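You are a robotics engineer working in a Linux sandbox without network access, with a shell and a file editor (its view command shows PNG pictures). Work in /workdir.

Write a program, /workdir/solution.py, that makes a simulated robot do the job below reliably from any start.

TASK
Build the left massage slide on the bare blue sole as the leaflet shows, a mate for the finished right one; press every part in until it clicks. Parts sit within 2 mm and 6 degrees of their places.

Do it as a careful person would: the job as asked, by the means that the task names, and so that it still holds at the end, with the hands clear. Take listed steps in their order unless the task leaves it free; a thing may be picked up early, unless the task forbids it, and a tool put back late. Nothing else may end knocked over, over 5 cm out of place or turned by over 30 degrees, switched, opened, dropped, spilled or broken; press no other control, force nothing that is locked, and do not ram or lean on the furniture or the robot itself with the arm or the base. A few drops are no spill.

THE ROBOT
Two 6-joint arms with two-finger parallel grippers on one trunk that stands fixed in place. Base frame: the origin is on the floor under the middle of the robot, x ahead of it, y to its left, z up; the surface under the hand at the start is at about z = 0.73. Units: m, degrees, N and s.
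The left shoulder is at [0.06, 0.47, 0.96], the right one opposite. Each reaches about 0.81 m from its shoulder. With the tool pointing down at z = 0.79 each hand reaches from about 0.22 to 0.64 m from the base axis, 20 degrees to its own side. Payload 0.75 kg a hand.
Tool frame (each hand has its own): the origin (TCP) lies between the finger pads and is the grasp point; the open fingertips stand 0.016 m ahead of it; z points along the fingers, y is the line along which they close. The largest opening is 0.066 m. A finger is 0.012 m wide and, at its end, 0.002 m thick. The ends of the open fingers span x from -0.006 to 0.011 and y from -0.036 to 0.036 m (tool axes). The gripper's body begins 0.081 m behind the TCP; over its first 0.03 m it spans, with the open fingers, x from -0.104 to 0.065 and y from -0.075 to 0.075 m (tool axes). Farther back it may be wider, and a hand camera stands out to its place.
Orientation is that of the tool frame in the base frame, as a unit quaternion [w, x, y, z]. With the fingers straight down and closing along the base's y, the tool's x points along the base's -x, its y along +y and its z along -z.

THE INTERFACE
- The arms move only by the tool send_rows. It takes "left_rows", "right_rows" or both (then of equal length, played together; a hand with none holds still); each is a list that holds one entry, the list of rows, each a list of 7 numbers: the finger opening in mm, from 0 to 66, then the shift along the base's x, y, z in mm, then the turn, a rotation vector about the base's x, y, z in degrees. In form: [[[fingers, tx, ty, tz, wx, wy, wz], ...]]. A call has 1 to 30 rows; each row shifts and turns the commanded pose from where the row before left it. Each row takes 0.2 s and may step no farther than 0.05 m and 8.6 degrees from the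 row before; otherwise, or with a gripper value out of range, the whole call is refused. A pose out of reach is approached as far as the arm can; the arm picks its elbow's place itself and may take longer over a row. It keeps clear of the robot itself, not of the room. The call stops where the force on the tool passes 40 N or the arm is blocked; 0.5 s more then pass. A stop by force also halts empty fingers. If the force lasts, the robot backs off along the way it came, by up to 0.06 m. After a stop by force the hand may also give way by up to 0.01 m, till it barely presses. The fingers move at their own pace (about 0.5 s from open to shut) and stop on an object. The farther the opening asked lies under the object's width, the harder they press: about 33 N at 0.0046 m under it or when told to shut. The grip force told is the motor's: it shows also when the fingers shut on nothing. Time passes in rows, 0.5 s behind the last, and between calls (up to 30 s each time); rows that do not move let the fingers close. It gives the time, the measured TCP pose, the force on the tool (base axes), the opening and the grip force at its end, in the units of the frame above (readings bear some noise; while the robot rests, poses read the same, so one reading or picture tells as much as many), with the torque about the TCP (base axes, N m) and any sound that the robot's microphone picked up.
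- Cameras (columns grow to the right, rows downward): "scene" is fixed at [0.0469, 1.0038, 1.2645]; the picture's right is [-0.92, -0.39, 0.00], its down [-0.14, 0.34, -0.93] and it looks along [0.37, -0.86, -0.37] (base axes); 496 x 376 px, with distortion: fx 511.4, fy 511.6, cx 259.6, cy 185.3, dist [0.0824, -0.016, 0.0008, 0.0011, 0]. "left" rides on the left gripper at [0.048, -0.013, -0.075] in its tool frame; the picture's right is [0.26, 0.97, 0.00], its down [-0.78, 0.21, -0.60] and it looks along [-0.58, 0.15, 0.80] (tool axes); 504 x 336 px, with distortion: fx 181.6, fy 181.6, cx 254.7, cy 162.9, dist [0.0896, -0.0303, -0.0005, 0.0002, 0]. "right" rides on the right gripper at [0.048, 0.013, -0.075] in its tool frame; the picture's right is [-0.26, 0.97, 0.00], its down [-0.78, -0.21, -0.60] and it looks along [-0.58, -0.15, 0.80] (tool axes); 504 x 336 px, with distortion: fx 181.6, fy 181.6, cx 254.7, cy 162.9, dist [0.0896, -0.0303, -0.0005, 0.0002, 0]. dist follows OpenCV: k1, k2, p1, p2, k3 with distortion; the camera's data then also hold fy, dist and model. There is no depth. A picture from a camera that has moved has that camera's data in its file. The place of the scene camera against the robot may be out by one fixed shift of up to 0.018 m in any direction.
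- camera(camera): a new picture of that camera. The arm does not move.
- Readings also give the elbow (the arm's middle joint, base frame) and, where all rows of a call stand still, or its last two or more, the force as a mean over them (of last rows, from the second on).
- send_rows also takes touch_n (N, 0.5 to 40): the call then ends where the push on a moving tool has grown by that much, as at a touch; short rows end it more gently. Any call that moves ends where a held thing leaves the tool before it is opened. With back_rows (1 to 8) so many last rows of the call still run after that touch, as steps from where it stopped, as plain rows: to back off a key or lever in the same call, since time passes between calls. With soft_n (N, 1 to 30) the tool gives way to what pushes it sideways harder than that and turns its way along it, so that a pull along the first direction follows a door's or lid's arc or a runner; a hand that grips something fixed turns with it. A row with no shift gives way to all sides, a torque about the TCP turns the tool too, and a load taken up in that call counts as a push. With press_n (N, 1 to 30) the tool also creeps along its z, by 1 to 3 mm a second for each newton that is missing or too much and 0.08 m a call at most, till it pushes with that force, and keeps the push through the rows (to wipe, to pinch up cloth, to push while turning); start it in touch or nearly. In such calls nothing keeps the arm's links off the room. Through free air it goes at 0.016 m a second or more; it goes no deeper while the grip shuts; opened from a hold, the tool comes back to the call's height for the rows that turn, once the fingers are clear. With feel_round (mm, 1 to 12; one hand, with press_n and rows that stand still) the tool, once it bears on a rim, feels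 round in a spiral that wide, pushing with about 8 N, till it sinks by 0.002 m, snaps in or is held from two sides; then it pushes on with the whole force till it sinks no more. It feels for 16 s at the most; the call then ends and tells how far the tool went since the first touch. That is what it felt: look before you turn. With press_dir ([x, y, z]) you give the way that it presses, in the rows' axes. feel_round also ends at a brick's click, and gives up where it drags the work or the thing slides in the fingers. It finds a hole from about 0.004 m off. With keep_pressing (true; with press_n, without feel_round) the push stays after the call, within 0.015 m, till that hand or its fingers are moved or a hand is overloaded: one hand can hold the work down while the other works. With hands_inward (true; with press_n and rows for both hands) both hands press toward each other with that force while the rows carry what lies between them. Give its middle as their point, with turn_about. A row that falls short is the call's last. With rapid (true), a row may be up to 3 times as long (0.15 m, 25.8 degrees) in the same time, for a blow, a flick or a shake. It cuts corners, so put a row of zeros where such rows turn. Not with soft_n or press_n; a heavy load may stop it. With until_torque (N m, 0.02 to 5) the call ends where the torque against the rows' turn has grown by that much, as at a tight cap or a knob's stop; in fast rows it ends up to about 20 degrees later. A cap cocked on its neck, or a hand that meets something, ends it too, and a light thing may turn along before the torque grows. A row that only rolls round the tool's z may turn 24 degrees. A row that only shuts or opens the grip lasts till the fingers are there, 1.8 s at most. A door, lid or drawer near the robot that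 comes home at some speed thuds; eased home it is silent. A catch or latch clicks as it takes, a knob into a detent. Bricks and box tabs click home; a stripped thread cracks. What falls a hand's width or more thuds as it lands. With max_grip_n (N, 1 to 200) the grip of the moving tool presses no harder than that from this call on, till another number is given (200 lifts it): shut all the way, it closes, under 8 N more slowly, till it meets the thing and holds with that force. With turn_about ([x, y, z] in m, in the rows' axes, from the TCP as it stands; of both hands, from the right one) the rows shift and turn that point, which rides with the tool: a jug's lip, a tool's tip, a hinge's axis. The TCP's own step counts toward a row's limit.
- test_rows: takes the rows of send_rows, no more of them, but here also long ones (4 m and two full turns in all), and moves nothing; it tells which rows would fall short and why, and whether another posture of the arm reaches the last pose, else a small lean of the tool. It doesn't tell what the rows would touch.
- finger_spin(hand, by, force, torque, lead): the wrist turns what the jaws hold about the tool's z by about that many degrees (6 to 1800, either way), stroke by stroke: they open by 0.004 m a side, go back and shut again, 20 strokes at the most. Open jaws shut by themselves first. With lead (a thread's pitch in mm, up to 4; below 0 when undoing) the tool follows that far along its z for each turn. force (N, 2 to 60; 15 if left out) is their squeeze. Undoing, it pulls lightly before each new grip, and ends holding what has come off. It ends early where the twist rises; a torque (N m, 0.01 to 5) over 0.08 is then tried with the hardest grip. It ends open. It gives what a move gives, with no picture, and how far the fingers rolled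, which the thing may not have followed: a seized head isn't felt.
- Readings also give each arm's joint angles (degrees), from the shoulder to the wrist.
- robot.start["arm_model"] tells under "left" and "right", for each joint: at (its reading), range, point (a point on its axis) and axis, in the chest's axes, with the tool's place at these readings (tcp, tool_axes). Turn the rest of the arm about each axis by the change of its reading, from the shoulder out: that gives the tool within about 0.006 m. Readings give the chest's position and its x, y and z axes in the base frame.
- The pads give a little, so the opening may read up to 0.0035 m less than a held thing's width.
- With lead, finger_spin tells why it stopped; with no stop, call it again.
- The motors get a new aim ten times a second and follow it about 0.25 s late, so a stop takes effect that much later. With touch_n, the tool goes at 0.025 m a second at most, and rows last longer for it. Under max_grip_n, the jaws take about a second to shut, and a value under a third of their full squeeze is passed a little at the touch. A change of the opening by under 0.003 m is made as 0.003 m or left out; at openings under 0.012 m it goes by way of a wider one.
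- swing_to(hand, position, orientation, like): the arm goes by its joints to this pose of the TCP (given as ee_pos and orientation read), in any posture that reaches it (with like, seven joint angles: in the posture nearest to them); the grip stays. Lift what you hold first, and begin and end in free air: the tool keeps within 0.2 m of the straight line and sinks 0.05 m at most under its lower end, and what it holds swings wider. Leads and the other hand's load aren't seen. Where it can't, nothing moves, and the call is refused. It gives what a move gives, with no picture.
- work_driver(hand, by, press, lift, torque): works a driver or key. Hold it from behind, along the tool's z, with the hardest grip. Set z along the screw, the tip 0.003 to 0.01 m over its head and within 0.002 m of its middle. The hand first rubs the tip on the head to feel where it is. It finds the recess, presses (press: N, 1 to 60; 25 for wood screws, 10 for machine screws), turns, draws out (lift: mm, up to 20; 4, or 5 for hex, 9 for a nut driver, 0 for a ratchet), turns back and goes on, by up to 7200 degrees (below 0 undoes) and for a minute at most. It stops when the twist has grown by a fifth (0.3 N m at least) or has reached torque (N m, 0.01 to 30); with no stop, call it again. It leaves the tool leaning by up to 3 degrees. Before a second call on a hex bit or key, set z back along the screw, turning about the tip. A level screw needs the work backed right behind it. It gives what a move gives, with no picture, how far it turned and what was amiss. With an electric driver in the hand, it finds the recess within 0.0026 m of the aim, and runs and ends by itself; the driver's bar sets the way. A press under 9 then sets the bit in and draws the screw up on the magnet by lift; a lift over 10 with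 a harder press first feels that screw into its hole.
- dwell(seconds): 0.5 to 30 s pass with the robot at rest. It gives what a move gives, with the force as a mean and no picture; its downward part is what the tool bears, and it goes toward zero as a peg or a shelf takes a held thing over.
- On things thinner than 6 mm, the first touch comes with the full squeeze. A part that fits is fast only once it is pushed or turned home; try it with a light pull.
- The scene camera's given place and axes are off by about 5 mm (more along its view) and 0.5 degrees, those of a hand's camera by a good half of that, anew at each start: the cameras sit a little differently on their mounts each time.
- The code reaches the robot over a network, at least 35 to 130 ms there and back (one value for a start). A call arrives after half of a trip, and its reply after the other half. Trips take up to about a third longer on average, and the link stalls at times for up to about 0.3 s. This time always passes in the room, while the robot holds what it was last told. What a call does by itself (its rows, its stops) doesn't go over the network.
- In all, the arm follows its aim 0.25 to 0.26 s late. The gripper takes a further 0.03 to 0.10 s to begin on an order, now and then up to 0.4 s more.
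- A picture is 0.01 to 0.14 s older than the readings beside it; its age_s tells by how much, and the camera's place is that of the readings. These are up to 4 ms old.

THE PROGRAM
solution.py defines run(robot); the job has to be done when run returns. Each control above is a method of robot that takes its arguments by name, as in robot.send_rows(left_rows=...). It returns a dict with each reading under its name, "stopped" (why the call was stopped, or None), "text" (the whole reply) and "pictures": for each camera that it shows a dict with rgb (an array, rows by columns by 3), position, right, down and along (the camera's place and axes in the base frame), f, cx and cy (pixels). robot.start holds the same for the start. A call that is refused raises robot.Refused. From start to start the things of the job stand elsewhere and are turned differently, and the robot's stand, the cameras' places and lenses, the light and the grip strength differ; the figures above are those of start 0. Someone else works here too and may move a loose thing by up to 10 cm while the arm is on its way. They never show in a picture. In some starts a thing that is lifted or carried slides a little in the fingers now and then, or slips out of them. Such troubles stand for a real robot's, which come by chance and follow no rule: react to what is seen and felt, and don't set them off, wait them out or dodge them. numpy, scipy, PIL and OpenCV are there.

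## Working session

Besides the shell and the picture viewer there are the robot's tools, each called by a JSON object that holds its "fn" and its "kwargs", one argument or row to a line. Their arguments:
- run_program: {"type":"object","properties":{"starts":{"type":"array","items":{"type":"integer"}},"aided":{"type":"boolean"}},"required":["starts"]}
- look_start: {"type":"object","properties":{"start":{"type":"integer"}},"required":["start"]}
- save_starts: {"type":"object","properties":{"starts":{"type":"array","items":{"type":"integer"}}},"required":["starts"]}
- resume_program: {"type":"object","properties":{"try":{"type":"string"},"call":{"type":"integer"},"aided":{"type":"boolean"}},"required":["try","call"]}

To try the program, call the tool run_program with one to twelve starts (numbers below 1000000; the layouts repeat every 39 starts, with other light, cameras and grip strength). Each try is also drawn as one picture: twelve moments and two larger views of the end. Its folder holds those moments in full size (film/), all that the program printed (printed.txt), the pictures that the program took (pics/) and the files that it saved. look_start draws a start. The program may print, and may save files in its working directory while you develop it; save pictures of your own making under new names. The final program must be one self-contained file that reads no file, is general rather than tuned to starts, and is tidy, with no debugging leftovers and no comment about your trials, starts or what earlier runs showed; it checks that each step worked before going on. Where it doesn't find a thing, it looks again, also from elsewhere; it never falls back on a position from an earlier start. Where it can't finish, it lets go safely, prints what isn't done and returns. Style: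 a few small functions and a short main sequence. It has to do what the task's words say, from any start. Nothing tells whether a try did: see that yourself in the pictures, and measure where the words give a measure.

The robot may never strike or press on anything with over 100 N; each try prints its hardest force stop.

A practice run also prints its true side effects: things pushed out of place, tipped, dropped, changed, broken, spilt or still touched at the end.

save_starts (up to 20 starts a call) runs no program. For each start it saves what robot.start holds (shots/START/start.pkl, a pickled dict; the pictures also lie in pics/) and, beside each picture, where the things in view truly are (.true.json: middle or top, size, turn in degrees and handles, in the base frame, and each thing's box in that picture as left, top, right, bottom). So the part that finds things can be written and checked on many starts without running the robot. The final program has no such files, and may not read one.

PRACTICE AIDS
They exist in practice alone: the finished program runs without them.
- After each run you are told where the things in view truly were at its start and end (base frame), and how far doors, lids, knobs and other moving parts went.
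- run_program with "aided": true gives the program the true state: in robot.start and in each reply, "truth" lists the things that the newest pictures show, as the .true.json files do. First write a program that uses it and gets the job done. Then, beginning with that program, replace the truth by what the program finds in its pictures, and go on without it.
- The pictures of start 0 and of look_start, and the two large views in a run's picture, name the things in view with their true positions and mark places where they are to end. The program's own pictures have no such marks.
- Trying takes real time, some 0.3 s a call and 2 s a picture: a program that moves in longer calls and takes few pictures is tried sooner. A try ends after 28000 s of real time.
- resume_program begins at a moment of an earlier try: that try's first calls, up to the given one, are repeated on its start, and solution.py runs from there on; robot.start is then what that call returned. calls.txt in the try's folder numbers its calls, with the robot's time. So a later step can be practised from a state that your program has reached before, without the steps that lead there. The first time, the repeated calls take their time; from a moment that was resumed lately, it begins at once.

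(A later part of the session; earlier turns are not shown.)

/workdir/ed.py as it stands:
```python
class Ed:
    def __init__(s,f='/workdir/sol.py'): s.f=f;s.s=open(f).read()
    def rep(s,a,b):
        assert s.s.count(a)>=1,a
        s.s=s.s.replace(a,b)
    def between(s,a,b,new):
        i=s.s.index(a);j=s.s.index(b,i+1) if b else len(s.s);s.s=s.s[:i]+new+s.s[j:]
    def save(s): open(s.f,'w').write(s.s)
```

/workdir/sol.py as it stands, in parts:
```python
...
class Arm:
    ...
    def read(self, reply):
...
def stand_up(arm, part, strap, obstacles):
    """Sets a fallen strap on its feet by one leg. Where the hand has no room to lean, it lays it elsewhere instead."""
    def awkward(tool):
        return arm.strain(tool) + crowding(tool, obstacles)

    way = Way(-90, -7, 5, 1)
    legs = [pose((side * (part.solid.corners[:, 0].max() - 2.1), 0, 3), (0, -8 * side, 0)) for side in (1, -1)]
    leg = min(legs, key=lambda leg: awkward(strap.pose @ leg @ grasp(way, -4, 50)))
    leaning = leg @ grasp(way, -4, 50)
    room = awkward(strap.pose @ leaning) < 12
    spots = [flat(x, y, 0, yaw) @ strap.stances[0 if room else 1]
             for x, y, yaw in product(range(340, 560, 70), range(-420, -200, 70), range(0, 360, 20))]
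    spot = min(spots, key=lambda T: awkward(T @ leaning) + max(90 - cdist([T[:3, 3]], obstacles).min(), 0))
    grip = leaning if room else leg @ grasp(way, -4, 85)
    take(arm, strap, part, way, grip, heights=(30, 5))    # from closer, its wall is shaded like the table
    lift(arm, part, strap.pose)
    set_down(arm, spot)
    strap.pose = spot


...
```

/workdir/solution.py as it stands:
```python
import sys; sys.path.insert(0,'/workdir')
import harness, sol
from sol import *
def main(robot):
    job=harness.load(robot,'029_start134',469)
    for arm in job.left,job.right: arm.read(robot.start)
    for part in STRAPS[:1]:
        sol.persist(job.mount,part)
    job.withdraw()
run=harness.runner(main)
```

View /workdir/v/m.png

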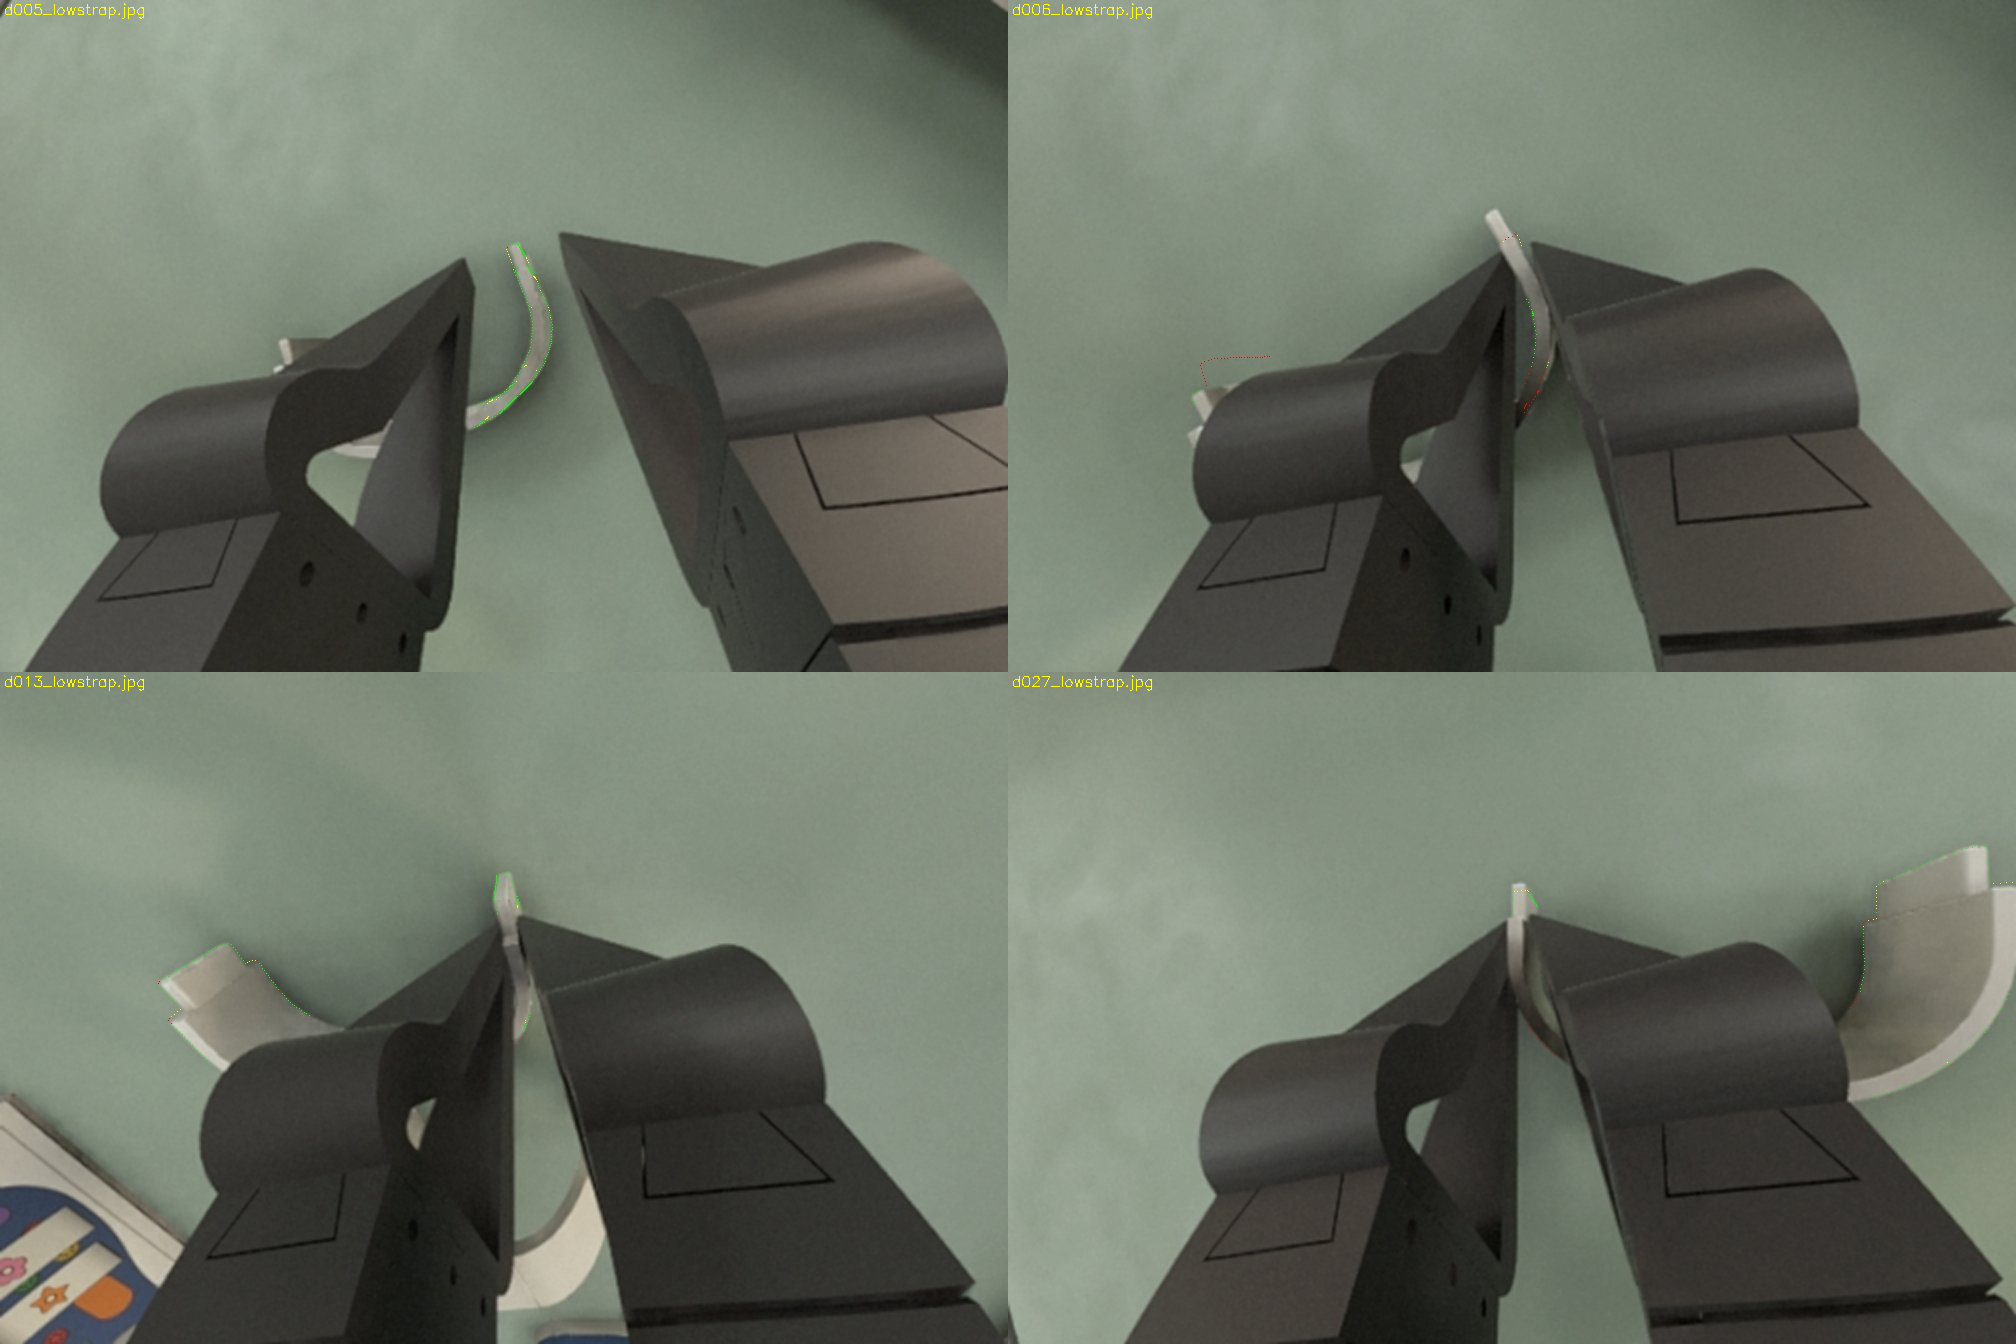

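```bash
cd /workdir && sed -i 's/(0, -8 \* side, 0)) for side/(0, -12 * side, 0)) for side/' sol.py && grep -n "12 \* side" sol.py
```

```text
769:    legs = [pose((side * (part.solid.corners[:, 0].max() - 2.1), 0, 3), (0, -12 * side, 0)) for side in (1, -1)]
```

{"fn": "resume_program", "kwargs": {
  "try": "029_start134",
  "call": 469,
  "aided": true
}}

```text
start 134: the program ran to its end; ended at 869 s after 62 calls; force stops 0; side effects: none; picture: runs/038_start134/film.png
truly, at the start (base frame, m): bare blue sole middle [0.475, -0.116, 0.74], turned 153.0 degrees; heel cushion middle [0.66, -0.356, 0.74], turned -164.0 degrees; arch pad middle [0.623, 0.241, 0.743], turned 178.0 degrees; toe ridge middle [0.604, 0.122, 0.742], turned 178.0 degrees; red massage stud middle [0.473, 0.266, 0.743], turned 178.0 degrees; yellow massage stud middle [0.523, 0.264, 0.743], turned 178.0 degrees; red massage stud middle [0.472, 0.216, 0.743], turned 178.0 degrees; yellow massage stud middle [0.522, 0.215, 0.743], turned 178.0 degrees; green massage stud middle [0.573, 0.263, 0.743], turned 178.0 degrees; yellow massage stud middle [0.52, 0.165, 0.743], turned 178.0 degrees; green massage stud middle [0.572, 0.213, 0.743], turned 178.0 degrees; red massage stud middle [0.47, 0.166, 0.743], turned 178.0 degrees; green massage stud middle [0.57, 0.163, 0.743], turned 178.0 degrees; low slide strap middle [0.397, -0.337, 0.756], turned 148.0 degrees; tall slide strap middle [0.524, -0.33, 0.764], turned -169.0 degrees; flower charm middle [0.468, 0.116, 0.742], turned 178.0 degrees
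truly, at the end (base frame, m): bare blue sole middle [0.394, -0.036, 0.74], turned 86.0 degrees; heel cushion middle [0.488, -0.043, 0.749], turned 117.0 degrees; arch pad middle [0.417, -0.021, 0.752], turned -94.0 degrees; toe ridge middle [0.292, -0.026, 0.751], turned 85.0 degrees; red massage stud middle [0.415, -0.058, 0.751], turned 76.0 degrees; yellow massage stud middle [0.354, -0.006, 0.751], turned -174.0 degrees; yellow massage stud middle [0.35, -0.061, 0.751], turned 86.0 degrees; green massage stud middle [0.352, -0.033, 0.751], turned 96.0 degrees; green massage stud middle [0.445, -0.06, 0.751], turned 105.0 degrees; red massage stud middle [0.319, -0.059, 0.751], turned 96.0 degrees; green massage stud middle [0.385, -0.056, 0.751], turned 127.0 degrees; low slide strap middle [0.334, -0.032, 0.767], turned -94.0 degrees; tall slide strap middle [0.524, -0.33, 0.764], turned -169.0 degrees; flower charm middle [0.467, 0.114, 0.742], turned 179.0 degrees; star charm middle [0.517, 0.113, 0.742], turned 179.0 degrees; figure nine type middle [0.478, 0.465, 0.753], turned -90.0 degrees
the low strap is not where it was: trying again
done 1 slid 0 real 148
```

```bash
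cd /workdir && cut -c1-200 runs/038_start134/log.txt | sed -n 6,40p
```

```text
the low strap is not where it was: trying again
  match low strap 0.87 347.9 -397.4 753.6 152.6 26.3 50.8 d3 [0.88 n575]
STAND UP
  see low strap 340.0 -408.1 750.0 151.4 27.4 50.3 d4 [1.00 n340]
  see low strap 341.2 -408.0 749.4 152.5 26.5 50.8 d5 [0.87 n371]
    nudge tcp 307.8 -374.2 764.3 F3 | tcp 309.0 -373.7 763.1 F3 
    grip 0 gap 5.3 tcp 309.3 -373.7 763.1 F7 
  see low strap 342.2 -408.6 750.4 152.9 26.1 51.0 d6 [0.62 n135]
  set down 340.0 -210.0 739.0 -120.0 0.0 0.0 q 21.1 48.9 92.2 30.8 85.5 -140.9
    nudge 178.5 21.7 0.5 F3 | 179.6 22.1 -1.2 F3 | 178.6 22.2 -1.5 F4 | 178.7 21.9 -2.1 F6 
    push 0: 178.6 21.9 -2.0 F3 
    grip 26 gap 26.1 tcp 329.9 -254.8 761.0 F1 
plan low strap w 34 tilt 5 q 43.8 27.1 107.9 -1.8 49.8 -15.0
  see low strap 336.7 -212.3 739.9 -119.1 1.2 0.0 d7 [0.91 n549]
  see low strap 338.2 -212.9 739.8 -119.3 0.4 -0.0 d8 [0.95 n502]
  see low strap 338.4 -212.9 739.8 -119.2 1.2 0.2 d9 [0.93 n474]
    nudge tcp 341.0 -210.9 787.3 F2 | tcp 342.8 -208.4 786.4 F2 | tcp 341.5 -209.3 784.0 F2 
    grip 0 gap 31.0 tcp 341.6 -209.5 783.8 F3 
  see low strap 339.1 -213.2 739.8 -119.5 0.4 0.3 d10 [0.97 n374]
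  see sole 390.8 -38.0 749.1 -95.3 0.6 0.5 d11 [0.98 n368] [0.98 n368] rel -3.2 -0.8 46.0 -0.3 0.4 0.8 | slip 0.1 -0.0 0.2 -0.0 -0.5 0.0
  see sole 391.6 -38.2 749.8 -95.6 0.4 0.4 d12 [0.95 n366] [0.95 n366] rel 1.9 4.0 24.4 0.0 -0.3 -0.2 | slip 0.1 -0.0 0.2 -0.0 -0.4 0.0
  see sole 391.6 -38.4 749.4 -95.7 0.5 0.5 d13 [0.98 n371] [0.98 n371] rel -0.3 -0.7 17.0 0.0 0.0 -0.1 | slip 0.1 -0.0 0.2 -0.0 -0.4 0.0
    nudge 0.5 -0.3 12.2 F2 | 2.1 0.3 9.5 F1 | -0.4 -0.5 9.3 F2 | -0.6 0.1 9.1 F2 | 0.7 -0.2 7.1 F1 | 0.5 -0.5 6.8 F2 | 0.5 -0.4 6.0 F2 | 0.6 -0.0 5.1 F2 
    push 8: 1.2 -0.3 -0.5 F6 | 14: 1.1 -0.1 -0.6 F13 | 20: 1.4 -0.0 -0.8 F18 | 26: 1.5 -0.1 -1.9 F24 heard: snap| 0: 1.8 -0.5 -2.0 F6 | 0: 2.2 -0.8 -1.8 F-2 
    grip 43 gap 42.9 tcp 330.0 -29.3 792.0 F-2 
DONE low strap
```

```bash
cd /workdir && cat > e10.py <<'EOF'
from ed import Ed
e=Ed()
e.rep("from collections import namedtuple\n",'''"""Builds the left massage slide in the leaflet's order. Units: mm, degrees and N; poses are 4 x 4 matrices.

The hand cameras find each thing by fitting its outline, and keep the held part lined up with its seat.
The right hand sets the heel cushion and the straps, the left hand the parts from the board; a part
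counts as set once its click is heard. The sole is slid to where both arms reach it, and back at the end.
"""
from collections import namedtuple
''')
e.save()
EOF
python e10.py; cp sol.py sol_v8.py
cat > make.py <<'EOF'
s=open('sol.py').read()
lines=[l for l in s.split('\n') if 'DEBUG' not in l and "print('DONE'" not in l]
open('solution.py','w').write('\n'.join(lines))
EOF
python make.py; diff sol.py solution.py; python -m pyflakes solution.py 2>&1 | head; python -c "import solution"; grep -n "#" solution.py | grep -v -- "-----"; awk 'length>135' solution.py | wc -l
```

```text
282d281
< DEBUG = []
313d311
<     DEBUG.append(dict(view=view, T=moved(d), points=points, seen=seen, r=miss(d), sd=np.sqrt(np.diag(inv(weighted @ J.T + np.diag(prior))))))
937d934
<         print('DONE', part.name)
python3.13: No module named pyflakes
181:FADES = dict(blue=(-1, 0, 1), wood=(1, 0, -1), pale=(1, 1, 1))    # the mix of red, green and blue that drops in a hole
295:            if hole and reach > 10:    # from afar, one hole looks like the next
360:PLAY = np.array([0.17, 0.9, 0.2, 0.15, 0.1, 0.15])    # how far friction lets each joint trail its aim
362:GIVE = np.array([0.73, 0.2, 0.11, 1.2, 0.25, 0])      # degrees that each joint yields to 1 N m
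363:DOUBT = np.array([1.5, 0.3, 0.3, 3, 2, 3])            # how far each joint may be off its reading
379:        self.certainty = np.diag(DOUBT ** -2) + J.T @ J / 5 ** 2    # the offsets move the fingertips by some mm only
564:# A grip: its yaw and offset on the part, its width, and the degrees that the part may swivel in it.
566:# rest: the place it is taken from; seat: its place on the sole; turns: the yaws that leave it alike;
567:# lead: how far it slides in; height: where the fingertips end on it.
602:WORK_SPOT = flat(415, -45, 750, -90)    # where both arms reach the whole sole
603:FAR_SIDE = np.mgrid[605:720:20, -240:30:20, 760:821:30].reshape(3, -1).T    # the finished slide's room
741:    with suppress(Trouble):    # the fingers may now hide too much of it
781:    take(arm, strap, part, way, grip, heights=(30, 5))    # from closer, its wall is shaded like the table
4
```

{"fn": "run_program", "kwargs": {
  "starts": [170,171,172,173,174,175,176,177,178,179,180,181]
}}

```text
start 170: the program ran to its end; ended at 1071 s after 665 calls; force stops 0; side effects: none; picture: runs/039_start170/film.png
truly, at the start (base frame, m): bare blue sole middle [0.48, -0.125, 0.74], turned 177.0 degrees; heel cushion middle [0.618, -0.327, 0.74], turned -157.0 degrees; arch pad middle [0.503, 0.244, 0.743], turned 170.0 degrees; toe ridge middle [0.468, 0.128, 0.742], turned 170.0 degrees; red massage stud middle [0.359, 0.289, 0.743], turned 170.0 degrees; yellow massage stud middle [0.408, 0.28, 0.743], turned 170.0 degrees; red massage stud middle [0.35, 0.24, 0.743], turned 170.0 degrees; yellow massage stud middle [0.399, 0.231, 0.743], turned 170.0 degrees; green massage stud middle [0.457, 0.272, 0.743], turned 170.0 degrees; yellow massage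 stud middle [0.391, 0.182, 0.743], turned 170.0 degrees; green massage stud middle [0.449, 0.223, 0.743], turned 170.0 degrees; red massage stud middle [0.342, 0.19, 0.743], turned 170.0 degrees; green massage stud middle [0.44, 0.173, 0.743], turned 170.0 degrees; low slide strap middle [0.446, -0.311, 0.756], turned 171.0 degrees; tall slide strap middle [0.449, -0.461, 0.764], turned -158.0 degrees; flower charm middle [0.332, 0.141, 0.742], turned 170.0 degrees
truly, at the end (base frame, m): bare blue sole middle [0.47, -0.121, 0.74], turned -179.0 degrees; heel cushion middle [0.468, -0.027, 0.749], turned -170.0 degrees; arch pad middle [0.452, -0.1, 0.752], turned 2.0 degrees; toe ridge middle [0.47, -0.224, 0.751], turned -178.0 degrees; red massage stud middle [0.489, -0.099, 0.751], turned -16.0 degrees; yellow massage stud middle [0.443, -0.164, 0.751], turned -38.0 degrees; yellow massage stud middle [0.499, -0.163, 0.751], turned -39.0 degrees; green massage stud middle [0.471, -0.163, 0.751], turned -58.0 degrees; yellow massage stud middle [0.472, -0.194, 0.751], turned -39.0 degrees; green massage stud middle [0.489, -0.069, 0.751], turned -37.0 degrees; red massage stud middle [0.5, -0.194, 0.751], turned -17.0 degrees; green massage stud middle [0.49, -0.129, 0.751], turned -179.0 degrees; low slide strap middle [0.472, -0.181, 0.767], turned 1.0 degrees; tall slide strap middle [0.47, -0.135, 0.774], turned 1.0 degrees; flower charm middle [0.471, -0.181, 0.794], turned -178.0 degrees; star charm middle [0.469, -0.135, 0.809], turned -179.0 degrees

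start 171: the program ran to its end; ended at 1103 s after 657 calls; force stops 0; side effects: none; picture: runs/039_start171/film.png
truly, at the start (base frame, m): bare blue sole middle [0.473, -0.122, 0.74], turned -164.0 degrees; heel cushion middle [0.612, -0.306, 0.74], turned -155.0 degrees; arch pad middle [0.546, 0.203, 0.743], turned 158.0 degrees; toe ridge middle [0.488, 0.097, 0.742], turned 158.0 degrees; red massage stud middle [0.414, 0.277, 0.743], turned 158.0 degrees; yellow massage stud middle [0.461, 0.258, 0.743], turned 158.0 degrees; red massage stud middle [0.396, 0.231, 0.743], turned 158.0 degrees; yellow massage stud middle [0.442, 0.212, 0.743], turned 158.0 degrees; green massage stud middle [0.507, 0.24, 0.743], turned 158.0 degrees; yellow massage stud middle [0.424, 0.166, 0.743], turned 158.0 degrees; green massage stud middle [0.489, 0.193, 0.743], turned 158.0 degrees; red massage stud middle [0.377, 0.184, 0.743], turned 158.0 degrees; green massage stud middle [0.47, 0.147, 0.743], turned 158.0 degrees; low slide strap middle [0.422, -0.32, 0.756], turned -179.0 degrees; tall slide strap middle [0.594, -0.4, 0.764], turned -170.0 degrees; flower charm middle [0.358, 0.138, 0.742], turned 158.0 degrees
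truly, at the end (base frame, m): bare blue sole middle [0.472, -0.126, 0.74], turned -165.0 degrees; heel cushion middle [0.448, -0.035, 0.749], turned -126.0 degrees; arch pad middle [0.45, -0.109, 0.752], turned 15.0 degrees; toe ridge middle [0.495, -0.226, 0.751], turned -165.0 degrees; yellow massage stud middle [0.456, -0.173, 0.751], turned 175.0 degrees; red massage stud middle [0.464, -0.203, 0.751], turned -179.0 degrees; yellow massage stud middle [0.51, -0.159, 0.751], turned 165.0 degrees; green massage stud middle [0.483, -0.166, 0.752], turned 174.0 degrees; yellow massage stud middle [0.491, -0.196, 0.751], turned 175.0 degrees; green massage stud middle [0.478, -0.07, 0.751], turned 164.0 degrees; red massage stud middle [0.518, -0.189, 0.751], turned 165.0 degrees; green massage stud middle [0.493, -0.128, 0.751], turned -164.0 degrees; low slide strap middle [0.487, -0.184, 0.767], turned 14.0 degrees; tall slide strap middle [0.476, -0.139, 0.774], turned 15.0 degrees; flower charm middle [0.487, -0.184, 0.794], turned -165.0 degrees; star charm middle [0.475, -0.139, 0.809], turned -165.0 degrees

start 172: the program ran to its end; ended at 1067 s after 652 calls; force stops 0; side effects: none; picture: runs/039_start172/film.png
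truly, at the start (base frame, m): bare blue sole middle [0.465, -0.107, 0.74], turned 178.0 degrees; heel cushion middle [0.537, -0.309, 0.74], turned 157.0 degrees; arch pad middle [0.593, 0.243, 0.743], turned -169.0 degrees; toe ridge middle [0.602, 0.122, 0.742], turned -169.0 degrees; red massage stud middle [0.442, 0.234, 0.743], turned -169.0 degrees; yellow massage stud middle [0.491, 0.243, 0.743], turned -169.0 degrees; red massage stud middle [0.452, 0.185, 0.743], turned -169.0 degrees; yellow massage stud middle [0.501, 0.194, 0.743], turned -169.0 degrees; green massage stud middle [0.541, 0.253, 0.743], turned -169.0 degrees; yellow massage stud middle [0.511, 0.145, 0.743], turned -169.0 degrees; green massage stud middle [0.55, 0.204, 0.743], turned -169.0 degrees; red massage stud middle [0.462, 0.135, 0.743], turned -169.0 degrees; green massage stud middle [0.56, 0.155, 0.743], turned -169.0 degrees; low slide strap middle [0.4, -0.325, 0.756], turned 145.0 degrees; tall slide strap middle [0.53, -0.438, 0.764], turned -169.0 degrees; flower charm middle [0.471, 0.086, 0.742], turned -169.0 degrees
truly, at the end (base frame, m): bare blue sole middle [0.458, -0.11, 0.74], turned 178.0 degrees; heel cushion middle [0.463, -0.016, 0.749], turned -106.0 degrees; arch pad middle [0.443, -0.088, 0.752], turned -2.0 degrees; toe ridge middle [0.451, -0.213, 0.751], turned 178.0 degrees; red massage stud middle [0.48, -0.089, 0.751], turned 158.0 degrees; yellow massage stud middle [0.429, -0.151, 0.751], turned -73.0 degrees; red massage stud middle [0.428, -0.182, 0.751], turned -102.0 degrees; yellow massage stud middle [0.485, -0.153, 0.751], turned -51.0 degrees; green massage stud middle [0.457, -0.152, 0.751], turned -72.0 degrees; yellow massage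 stud middle [0.456, -0.183, 0.751], turned -133.0 degrees; green massage stud middle [0.481, -0.059, 0.751], turned -163.0 degrees; red massage stud middle [0.484, -0.184, 0.751], turned -42.0 degrees; green massage stud middle [0.478, -0.119, 0.751], turned -72.0 degrees; low slide strap middle [0.456, -0.17, 0.767], turned -3.0 degrees; tall slide strap middle [0.458, -0.124, 0.774], turned -2.0 degrees; flower charm middle [0.456, -0.17, 0.794], turned 178.0 degrees

start 173: the program ran to its end; ended at 1106 s after 673 calls; force stops 0; side effects: none; picture: runs/039_start173/film.png
truly, at the start (base frame, m): bare blue sole middle [0.475, -0.116, 0.74], turned 153.0 degrees; heel cushion middle [0.66, -0.356, 0.74], turned -164.0 degrees; arch pad middle [0.623, 0.241, 0.743], turned 178.0 degrees; toe ridge middle [0.604, 0.122, 0.742], turned 178.0 degrees; red massage stud middle [0.474, 0.266, 0.743], turned 178.0 degrees; yellow massage stud middle [0.524, 0.264, 0.743], turned 178.0 degrees; red massage stud middle [0.472, 0.216, 0.743], turned 178.0 degrees; yellow massage stud middle [0.522, 0.214, 0.743], turned 178.0 degrees; green massage stud middle [0.573, 0.263, 0.743], turned 178.0 degrees; yellow massage stud middle [0.52, 0.164, 0.743], turned 178.0 degrees; green massage stud middle [0.572, 0.213, 0.743], turned 178.0 degrees; red massage stud middle [0.47, 0.166, 0.743], turned 178.0 degrees; green massage stud middle [0.57, 0.163, 0.743], turned 178.0 degrees; low slide strap middle [0.397, -0.337, 0.756], turned 148.0 degrees; tall slide strap middle [0.524, -0.33, 0.764], turned -169.0 degrees; flower charm middle [0.468, 0.116, 0.742], turned 178.0 degrees
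truly, at the end (base frame, m): bare blue sole middle [0.469, -0.111, 0.74], turned 156.0 degrees; heel cushion middle [0.508, -0.026, 0.749], turned -122.0 degrees; arch pad middle [0.463, -0.084, 0.752], turned -24.0 degrees; toe ridge middle [0.424, -0.204, 0.751], turned 156.0 degrees; red massage stud middle [0.497, -0.1, 0.751], turned 155.0 degrees; yellow massage stud middle [0.427, -0.138, 0.751], turned -114.0 degrees; red massage stud middle [0.414, -0.166, 0.751], turned -144.0 degrees; yellow massage stud middle [0.478, -0.161, 0.751], turned -84.0 degrees; green massage stud middle [0.452, -0.15, 0.751], turned 167.0 degrees; yellow massage stud middle [0.439, -0.178, 0.751], turned -143.0 degrees; green massage stud middle [0.509, -0.072, 0.751], turned -65.0 degrees; green massage stud middle [0.484, -0.127, 0.751], turned -105.0 degrees; low slide strap middle [0.445, -0.166, 0.767], turned -25.0 degrees; tall slide strap middle [0.464, -0.124, 0.774], turned -25.0 degrees; flower charm middle [0.444, -0.166, 0.794], turned 156.0 degrees; star charm middle [0.463, -0.124, 0.809], turned 156.0 degrees

start 174: the program ran to its end; ended at 1156 s after 694 calls; force stops 0; side effects: none; picture: runs/039_start174/film.png
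truly, at the start (base frame, m): bare blue sole middle [0.454, -0.13, 0.74], turned -168.0 degrees; heel cushion middle [0.638, -0.337, 0.74], turned 156.0 degrees; arch pad middle [0.565, 0.23, 0.743], turned -177.0 degrees; toe ridge middle [0.558, 0.109, 0.742], turned -177.0 degrees; red massage stud middle [0.415, 0.241, 0.743], turned -177.0 degrees; yellow massage stud middle [0.464, 0.244, 0.743], turned -177.0 degrees; red massage stud middle [0.418, 0.191, 0.743], turned -177.0 degrees; yellow massage stud middle [0.467, 0.194, 0.743], turned -177.0 degrees; green massage stud middle [0.514, 0.247, 0.743], turned -177.0 degrees; yellow massage stud middle [0.47, 0.144, 0.743], turned -177.0 degrees; green massage stud middle [0.517, 0.197, 0.743], turned -177.0 degrees; red massage stud middle [0.421, 0.141, 0.743], turned -177.0 degrees; green massage stud middle [0.52, 0.147, 0.743], turned -177.0 degrees; low slide strap middle [0.474, -0.324, 0.756], turned -161.0 degrees; tall slide strap middle [0.418, -0.42, 0.764], turned 146.0 degrees; flower charm middle [0.423, 0.091, 0.742], turned -177.0 degrees
truly, at the end (base frame, m): bare blue sole middle [0.448, -0.132, 0.74], turned -167.0 degrees; heel cushion middle [0.428, -0.04, 0.749], turned -169.0 degrees; arch pad middle [0.427, -0.114, 0.752], turned 13.0 degrees; toe ridge middle [0.468, -0.233, 0.751], turned -168.0 degrees; red massage stud middle [0.463, -0.106, 0.751], turned -168.0 degrees; yellow massage stud middle [0.431, -0.179, 0.751], turned -106.0 degrees; yellow massage stud middle [0.485, -0.167, 0.751], turned -167.0 degrees; green massage stud middle [0.458, -0.173, 0.751], turned -167.0 degrees; yellow massage stud middle [0.465, -0.203, 0.751], turned -77.0 degrees; green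 massage stud middle [0.457, -0.077, 0.751], turned -158.0 degrees; low slide strap middle [0.462, -0.19, 0.767], turned 12.0 degrees; tall slide strap middle [0.452, -0.145, 0.774], turned 12.0 degrees; flower charm middle [0.461, -0.19, 0.794], turned -167.0 degrees; star charm middle [0.451, -0.146, 0.809], turned -167.0 degrees; figure nine type middle [0.478, 0.465, 0.753], turned -90.0 degrees; figure eight type middle [0.478, 0.516, 0.753], turned -90.0 degrees

start 175: the program ran to its end; ended at 1087 s after 655 calls; force stops 0; side effects: none; picture: runs/039_start175/film.png
truly, at the start (base frame, m): bare blue sole middle [0.463, -0.123, 0.74], turned 173.0 degrees; heel cushion middle [0.657, -0.349, 0.74], turned 158.0 degrees; arch pad middle [0.634, 0.269, 0.743], turned -160.0 degrees; toe ridge middle [0.661, 0.151, 0.742], turned -160.0 degrees; red massage stud middle [0.486, 0.238, 0.743], turned -160.0 degrees; yellow massage stud middle [0.533, 0.254, 0.743], turned -160.0 degrees; red massage stud middle [0.503, 0.19, 0.743], turned -160.0 degrees; yellow massage stud middle [0.55, 0.207, 0.743], turned -160.0 degrees; green massage stud middle [0.58, 0.271, 0.743], turned -160.0 degrees; yellow massage stud middle [0.567, 0.16, 0.743], turned -160.0 degrees; green massage stud middle [0.597, 0.224, 0.743], turned -160.0 degrees; red massage stud middle [0.52, 0.143, 0.743], turned -160.0 degrees; green massage stud middle [0.614, 0.177, 0.743], turned -160.0 degrees; low slide strap middle [0.523, -0.334, 0.756], turned -177.0 degrees; tall slide strap middle [0.44, -0.39, 0.764], turned 180.0 degrees; flower charm middle [0.536, 0.096, 0.742], turned -160.0 degrees
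truly, at the end (base frame, m): bare blue sole middle [0.46, -0.123, 0.74], turned 175.0 degrees; heel cushion middle [0.468, -0.029, 0.749], turned 180.0 degrees; arch pad middle [0.445, -0.1, 0.752], turned -5.0 degrees; toe ridge middle [0.449, -0.225, 0.751], turned -4.0 degrees; red massage stud middle [0.482, -0.103, 0.751], turned 162.0 degrees; yellow massage stud middle [0.429, -0.163, 0.751], turned -104.0 degrees; red massage stud middle [0.426, -0.193, 0.751], turned -105.0 degrees; yellow massage stud middle [0.485, -0.167, 0.751], turned -43.0 degrees; green massage stud middle [0.457, -0.165, 0.751], turned -84.0 degrees; yellow massage stud middle [0.454, -0.196, 0.751], turned -101.0 degrees; green massage stud middle [0.485, -0.073, 0.751], turned -144.0 degrees; red massage stud middle [0.482, -0.198, 0.751], turned -139.0 degrees; green massage stud middle [0.48, -0.133, 0.751], turned -124.0 degrees; low slide strap middle [0.455, -0.183, 0.767], turned -5.0 degrees; tall slide strap middle [0.459, -0.137, 0.774], turned -5.0 degrees; flower charm middle [0.455, -0.183, 0.794], turned 175.0 degrees

start 176: the program ran to its end; ended at 1063 s after 661 calls; force stops 0; side effects: none; picture: runs/039_start176/film.png
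truly, at the start (base frame, m): bare blue sole middle [0.476, -0.112, 0.74], turned 162.0 degrees; heel cushion middle [0.66, -0.316, 0.74], turned -168.0 degrees; arch pad middle [0.674, 0.21, 0.743], turned 161.0 degrees; toe ridge middle [0.621, 0.101, 0.742], turned 161.0 degrees; red massage stud middle [0.539, 0.277, 0.743], turned 161.0 degrees; yellow massage stud middle [0.586, 0.261, 0.743], turned 161.0 degrees; red massage stud middle [0.522, 0.23, 0.743], turned 161.0 degrees; yellow massage stud middle [0.57, 0.214, 0.743], turned 161.0 degrees; green massage stud middle [0.633, 0.245, 0.743], turned 161.0 degrees; yellow massage stud middle [0.553, 0.167, 0.743], turned 161.0 degrees; green massage stud middle [0.617, 0.198, 0.743], turned 161.0 degrees; red massage stud middle [0.506, 0.183, 0.743], turned 161.0 degrees; green massage stud middle [0.601, 0.15, 0.743], turned 161.0 degrees; low slide strap middle [0.393, -0.306, 0.756], turned 155.0 degrees; tall slide strap middle [0.554, -0.327, 0.764], turned 146.0 degrees; flower charm middle [0.489, 0.136, 0.742], turned 161.0 degrees
truly, at the end (base frame, m): bare blue sole middle [0.471, -0.112, 0.74], turned 165.0 degrees; heel cushion middle [0.495, -0.022, 0.749], turned -171.0 degrees; arch pad middle [0.46, -0.087, 0.752], turned 164.0 degrees; toe ridge middle [0.441, -0.211, 0.751], turned 165.0 degrees; red massage stud middle [0.496, -0.096, 0.751], turned 145.0 degrees; yellow massage stud middle [0.433, -0.146, 0.751], turned -155.0 degrees; red massage stud middle [0.425, -0.176, 0.751], turned -175.0 degrees; yellow massage stud middle [0.487, -0.16, 0.751], turned -118.0 degrees; green massage stud middle [0.46, -0.153, 0.751], turned 176.0 degrees; yellow massage stud middle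 [0.452, -0.183, 0.751], turned -144.0 degrees; green massage stud middle [0.504, -0.067, 0.751], turned 174.0 degrees; red massage stud middle [0.479, -0.19, 0.751], turned -95.0 degrees; green massage stud middle [0.488, -0.125, 0.751], turned 175.0 degrees; low slide strap middle [0.455, -0.17, 0.767], turned -15.0 degrees; tall slide strap middle [0.467, -0.126, 0.774], turned -15.0 degrees; flower charm middle [0.455, -0.17, 0.794], turned 166.0 degrees

start 177: the program ran to its end; ended at 1105 s after 658 calls; force stops 0; side effects: none; picture: runs/039_start177/film.png
truly, at the start (base frame, m): bare blue sole middle [0.476, -0.132, 0.74], turned 170.0 degrees; heel cushion middle [0.628, -0.33, 0.74], turned 148.0 degrees; arch pad middle [0.581, 0.194, 0.743], turned 158.0 degrees; toe ridge middle [0.522, 0.088, 0.742], turned 158.0 degrees; red massage stud middle [0.45, 0.269, 0.743], turned 158.0 degrees; yellow massage stud middle [0.496, 0.25, 0.743], turned 158.0 degrees; red massage stud middle [0.431, 0.223, 0.743], turned 158.0 degrees; yellow massage stud middle [0.477, 0.204, 0.743], turned 158.0 degrees; green massage stud middle [0.542, 0.231, 0.743], turned 158.0 degrees; yellow massage stud middle [0.458, 0.157, 0.743], turned 158.0 degrees; green massage stud middle [0.523, 0.185, 0.743], turned 158.0 degrees; red massage stud middle [0.412, 0.176, 0.743], turned 158.0 degrees; green massage stud middle [0.504, 0.139, 0.743], turned 158.0 degrees; low slide strap middle [0.435, -0.348, 0.756], turned 167.0 degrees; tall slide strap middle [0.587, -0.422, 0.764], turned -158.0 degrees; flower charm middle [0.392, 0.13, 0.742], turned 158.0 degrees
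truly, at the end (base frame, m): bare blue sole middle [0.471, -0.134, 0.74], turned 168.0 degrees; heel cushion middle [0.49, -0.042, 0.749], turned 164.0 degrees; arch pad middle [0.459, -0.109, 0.752], turned 168.0 degrees; toe ridge middle [0.447, -0.234, 0.751], turned 167.0 degrees; red massage stud middle [0.495, -0.116, 0.751], turned -62.0 degrees; yellow massage stud middle [0.435, -0.169, 0.751], turned -111.0 degrees; red massage stud middle [0.428, -0.199, 0.751], turned -151.0 degrees; yellow massage stud middle [0.49, -0.181, 0.751], turned -82.0 degrees; green massage stud middle [0.462, -0.175, 0.751], turned 159.0 degrees; yellow massage stud middle [0.456, -0.205, 0.751], turned -91.0 degrees; green massage stud middle [0.501, -0.087, 0.751], turned 147.0 degrees; red massage stud middle [0.483, -0.211, 0.751], turned 129.0 degrees; green massage stud middle [0.489, -0.146, 0.751], turned 178.0 degrees; low slide strap middle [0.458, -0.192, 0.767], turned -13.0 degrees; tall slide strap middle [0.468, -0.147, 0.774], turned -12.0 degrees; flower charm middle [0.458, -0.192, 0.794], turned 168.0 degrees
the low strap has moved: trying again

start 178: the program ran to its end; ended at 1105 s after 670 calls; force stops 0; side effects: none; picture: runs/039_start178/film.png
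truly, at the start (base frame, m): bare blue sole middle [0.473, -0.108, 0.74], turned -152.0 degrees; heel cushion middle [0.559, -0.316, 0.74], turned 164.0 degrees; arch pad middle [0.604, 0.283, 0.743], turned -163.0 degrees; toe ridge middle [0.625, 0.164, 0.742], turned -163.0 degrees; red massage stud middle [0.455, 0.258, 0.743], turned -163.0 degrees; yellow massage stud middle [0.503, 0.273, 0.743], turned -163.0 degrees; red massage stud middle [0.47, 0.21, 0.743], turned -163.0 degrees; yellow massage stud middle [0.518, 0.225, 0.743], turned -163.0 degrees; green massage stud middle [0.551, 0.287, 0.743], turned -163.0 degrees; yellow massage stud middle [0.532, 0.177, 0.743], turned -163.0 degrees; green massage stud middle [0.565, 0.24, 0.743], turned -163.0 degrees; red massage stud middle [0.484, 0.162, 0.743], turned -163.0 degrees; green massage stud middle [0.58, 0.192, 0.743], turned -163.0 degrees; low slide strap middle [0.396, -0.33, 0.756], turned 177.0 degrees; tall slide strap middle [0.466, -0.424, 0.764], turned 144.0 degrees; flower charm middle [0.498, 0.114, 0.742], turned -163.0 degrees
truly, at the end (base frame, m): bare blue sole middle [0.476, -0.111, 0.74], turned -155.0 degrees; heel cushion middle [0.436, -0.026, 0.749], turned 168.0 degrees; arch pad middle [0.451, -0.099, 0.752], turned 25.0 degrees; toe ridge middle [0.517, -0.206, 0.751], turned -155.0 degrees; red massage stud middle [0.484, -0.083, 0.751], turned 8.0 degrees; yellow massage stud middle [0.468, -0.161, 0.751], turned -115.0 degrees; red massage stud middle [0.481, -0.189, 0.751], turned -74.0 degrees; yellow massage stud middle [0.519, -0.137, 0.751], turned -22.0 degrees; green massage stud middle [0.494, -0.149, 0.751], turned -124.0 degrees; yellow massage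 stud middle [0.507, -0.177, 0.751], turned -44.0 degrees; green massage stud middle [0.472, -0.056, 0.751], turned -135.0 degrees; green massage stud middle [0.497, -0.11, 0.751], turned -133.0 degrees; low slide strap middle [0.501, -0.166, 0.767], turned 25.0 degrees; tall slide strap middle [0.482, -0.124, 0.774], turned 25.0 degrees; flower charm middle [0.501, -0.166, 0.794], turned -154.0 degrees; star charm middle [0.481, -0.125, 0.809], turned -154.0 degrees

start 179: the program ran to its end; ended at 1122 s after 674 calls; force stops 0; side effects: none; picture: runs/039_start179/film.png
truly, at the start (base frame, m): bare blue sole middle [0.466, -0.125, 0.74], turned -155.0 degrees; heel cushion middle [0.645, -0.321, 0.74], turned -168.0 degrees; arch pad middle [0.59, 0.197, 0.743], turned 162.0 degrees; toe ridge middle [0.54, 0.087, 0.742], turned 162.0 degrees; red massage stud middle [0.453, 0.262, 0.743], turned 162.0 degrees; yellow massage stud middle [0.501, 0.247, 0.743], turned 162.0 degrees; red massage stud middle [0.438, 0.214, 0.743], turned 162.0 degrees; yellow massage stud middle [0.486, 0.199, 0.743], turned 162.0 degrees; green massage stud middle [0.549, 0.232, 0.743], turned 162.0 degrees; yellow massage stud middle [0.471, 0.151, 0.743], turned 162.0 degrees; green massage stud middle [0.534, 0.184, 0.743], turned 162.0 degrees; red massage stud middle [0.423, 0.166, 0.743], turned 162.0 degrees; green massage stud middle [0.519, 0.136, 0.743], turned 162.0 degrees; low slide strap middle [0.475, -0.348, 0.756], turned -163.0 degrees; tall slide strap middle [0.44, -0.412, 0.764], turned -179.0 degrees; flower charm middle [0.408, 0.119, 0.742], turned 162.0 degrees
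truly, at the end (base frame, m): bare blue sole middle [0.463, -0.133, 0.74], turned -157.0 degrees; heel cushion middle [0.427, -0.046, 0.749], turned 144.0 degrees; arch pad middle [0.439, -0.119, 0.752], turned -158.0 degrees; toe ridge middle [0.5, -0.229, 0.751], turned -157.0 degrees; yellow massage stud middle [0.453, -0.182, 0.751], turned -67.0 degrees; red massage stud middle [0.465, -0.211, 0.751], turned -107.0 degrees; yellow massage stud middle [0.491, -0.2, 0.751], turned -157.0 degrees; green massage stud middle [0.461, -0.077, 0.751], turned -159.0 degrees; red massage stud middle [0.517, -0.189, 0.751], turned -36.0 degrees; green massage stud middle [0.485, -0.132, 0.751], turned -67.0 degrees; low slide strap middle [0.486, -0.188, 0.767], turned 23.0 degrees; tall slide strap middle [0.468, -0.146, 0.774], turned 23.0 degrees; flower charm middle [0.485, -0.188, 0.794], turned -157.0 degrees; star charm middle [0.467, -0.146, 0.809], turned -157.0 degrees; figure nine type middle [0.478, 0.465, 0.753], turned -90.0 degrees; figure eight type middle [0.478, 0.516, 0.753], turned -90.0 degrees
the heel cushion has moved: trying again

start 180: the program ran to its end; ended at 1079 s after 649 calls; force stops 0; side effects: none; picture: runs/039_start180/film.png
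truly, at the start (base frame, m): bare blue sole middle [0.459, -0.145, 0.74], turned -174.0 degrees; heel cushion middle [0.595, -0.321, 0.74], turned -155.0 degrees; arch pad middle [0.508, 0.25, 0.743], turned -175.0 degrees; toe ridge middle [0.503, 0.129, 0.742], turned -175.0 degrees; red massage stud middle [0.357, 0.257, 0.743], turned -175.0 degrees; yellow massage stud middle [0.406, 0.261, 0.743], turned -175.0 degrees; red massage stud middle [0.361, 0.207, 0.743], turned -175.0 degrees; yellow massage stud middle [0.411, 0.211, 0.743], turned -175.0 degrees; green massage stud middle [0.456, 0.266, 0.743], turned -175.0 degrees; yellow massage stud middle [0.415, 0.162, 0.743], turned -175.0 degrees; green massage stud middle [0.46, 0.216, 0.743], turned -175.0 degrees; red massage stud middle [0.365, 0.157, 0.743], turned -175.0 degrees; green massage stud middle [0.465, 0.166, 0.743], turned -175.0 degrees; low slide strap middle [0.441, -0.349, 0.756], turned 167.0 degrees; tall slide strap middle [0.575, -0.425, 0.764], turned -157.0 degrees; flower charm middle [0.368, 0.108, 0.742], turned -175.0 degrees
truly, at the end (base frame, m): bare blue sole middle [0.452, -0.148, 0.74], turned -174.0 degrees; heel cushion middle [0.442, -0.055, 0.749], turned -140.0 degrees; arch pad middle [0.433, -0.128, 0.752], turned 6.0 degrees; toe ridge middle [0.46, -0.251, 0.751], turned -174.0 degrees; red massage stud middle [0.47, -0.124, 0.751], turned 7.0 degrees; yellow massage stud middle [0.428, -0.193, 0.751], turned 155.0 degrees; red massage stud middle [0.432, -0.224, 0.751], turned -39.0 degrees; yellow massage stud middle [0.484, -0.187, 0.751], turned 177.0 degrees; green massage stud middle [0.456, -0.19, 0.751], turned -34.0 degrees; yellow massage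 stud middle [0.46, -0.221, 0.751], turned -163.0 degrees; green massage stud middle [0.466, -0.095, 0.751], turned -164.0 degrees; red massage stud middle [0.487, -0.218, 0.751], turned 177.0 degrees; green massage stud middle [0.473, -0.154, 0.751], turned -163.0 degrees; low slide strap middle [0.458, -0.208, 0.767], turned 6.0 degrees; tall slide strap middle [0.453, -0.162, 0.774], turned 6.0 degrees; flower charm middle [0.457, -0.208, 0.794], turned -174.0 degrees

start 181: the program ran to its end; ended at 1071 s after 658 calls; force stops 0; side effects: none; picture: runs/039_start181/film.png
truly, at the start (base frame, m): bare blue sole middle [0.488, -0.121, 0.74], turned -167.0 degrees; heel cushion middle [0.692, -0.313, 0.74], turned 177.0 degrees; arch pad middle [0.613, 0.209, 0.743], turned 152.0 degrees; toe ridge middle [0.543, 0.11, 0.742], turned 152.0 degrees; red massage stud middle [0.49, 0.298, 0.743], turned 152.0 degrees; yellow massage stud middle [0.534, 0.274, 0.743], turned 152.0 degrees; red massage stud middle [0.466, 0.253, 0.743], turned 152.0 degrees; yellow massage stud middle [0.511, 0.23, 0.743], turned 152.0 degrees; green massage stud middle [0.578, 0.25, 0.743], turned 152.0 degrees; yellow massage stud middle [0.487, 0.186, 0.743], turned 152.0 degrees; green massage stud middle [0.555, 0.206, 0.743], turned 152.0 degrees; red massage stud middle [0.443, 0.209, 0.743], turned 152.0 degrees; green massage stud middle [0.531, 0.162, 0.743], turned 152.0 degrees; low slide strap middle [0.503, -0.352, 0.756], turned 179.0 degrees; tall slide strap middle [0.507, -0.457, 0.764], turned -173.0 degrees; flower charm middle [0.419, 0.165, 0.742], turned 152.0 degrees
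truly, at the end (base frame, m): bare blue sole middle [0.485, -0.124, 0.74], turned -170.0 degrees; heel cushion middle [0.468, -0.031, 0.749], turned -116.0 degrees; arch pad middle [0.464, -0.105, 0.752], turned -170.0 degrees; toe ridge middle [0.501, -0.226, 0.751], turned -170.0 degrees; red massage stud middle [0.501, -0.098, 0.751], turned -45.0 degrees; yellow massage stud middle [0.465, -0.17, 0.751], turned -150.0 degrees; red massage stud middle [0.471, -0.201, 0.751], turned -140.0 degrees; yellow massage stud middle [0.52, -0.16, 0.751], turned 152.0 degrees; green massage stud middle [0.493, -0.165, 0.751], turned -178.0 degrees; yellow massage stud middle [0.498, -0.195, 0.751], turned -99.0 degrees; green massage stud middle [0.495, -0.069, 0.751], turned -86.0 degrees; red massage stud middle [0.526, -0.19, 0.751], turned 151.0 degrees; green massage stud middle [0.506, -0.128, 0.751], turned -78.0 degrees; low slide strap middle [0.496, -0.183, 0.767], turned 10.0 degrees; tall slide strap middle [0.488, -0.137, 0.774], turned 10.0 degrees; flower charm middle [0.495, -0.183, 0.794], turned -170.0 degrees
the heel cushion is not where it was: trying again
```

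```bash
cd /workdir && ls runs/039_start172 runs/039_start172/film | tr '\n' ' '; ls runs/039_start172/pics | tail -6; f=$(ls runs/039_start172/pics/*.json | tail -1); cat $f | head -c 900
```

```text
runs/039_start172: calls.txt film film.png pics printed.txt solution.py  runs/039_start172/film: 00_0s.png 01_44s.png 02_78s.png 03_116s.png 04_168s.png 05_240s.png 06_374s.png 07_514s.png 08_669s.png 09_782s.png 10_916s.png 11_1067s.png 696_right.json
696_right.png
702_right.json
702_right.png
708_right.json
708_right.png
{"position": [0.4132, -0.1092, 0.9221], "right": [0.2808, 0.9583, -0.0526], "down": [0.7992, -0.2031, 0.5657], "along": [0.5315, -0.2008, -0.8229], "f": 181.6, "cx": 254.7, "cy": 162.9, "fy": 181.6, "dist": [0.0896, -0.0303, -0.0005, 0.0002, 0], "model": "radial", "age_s": 0.035}
```

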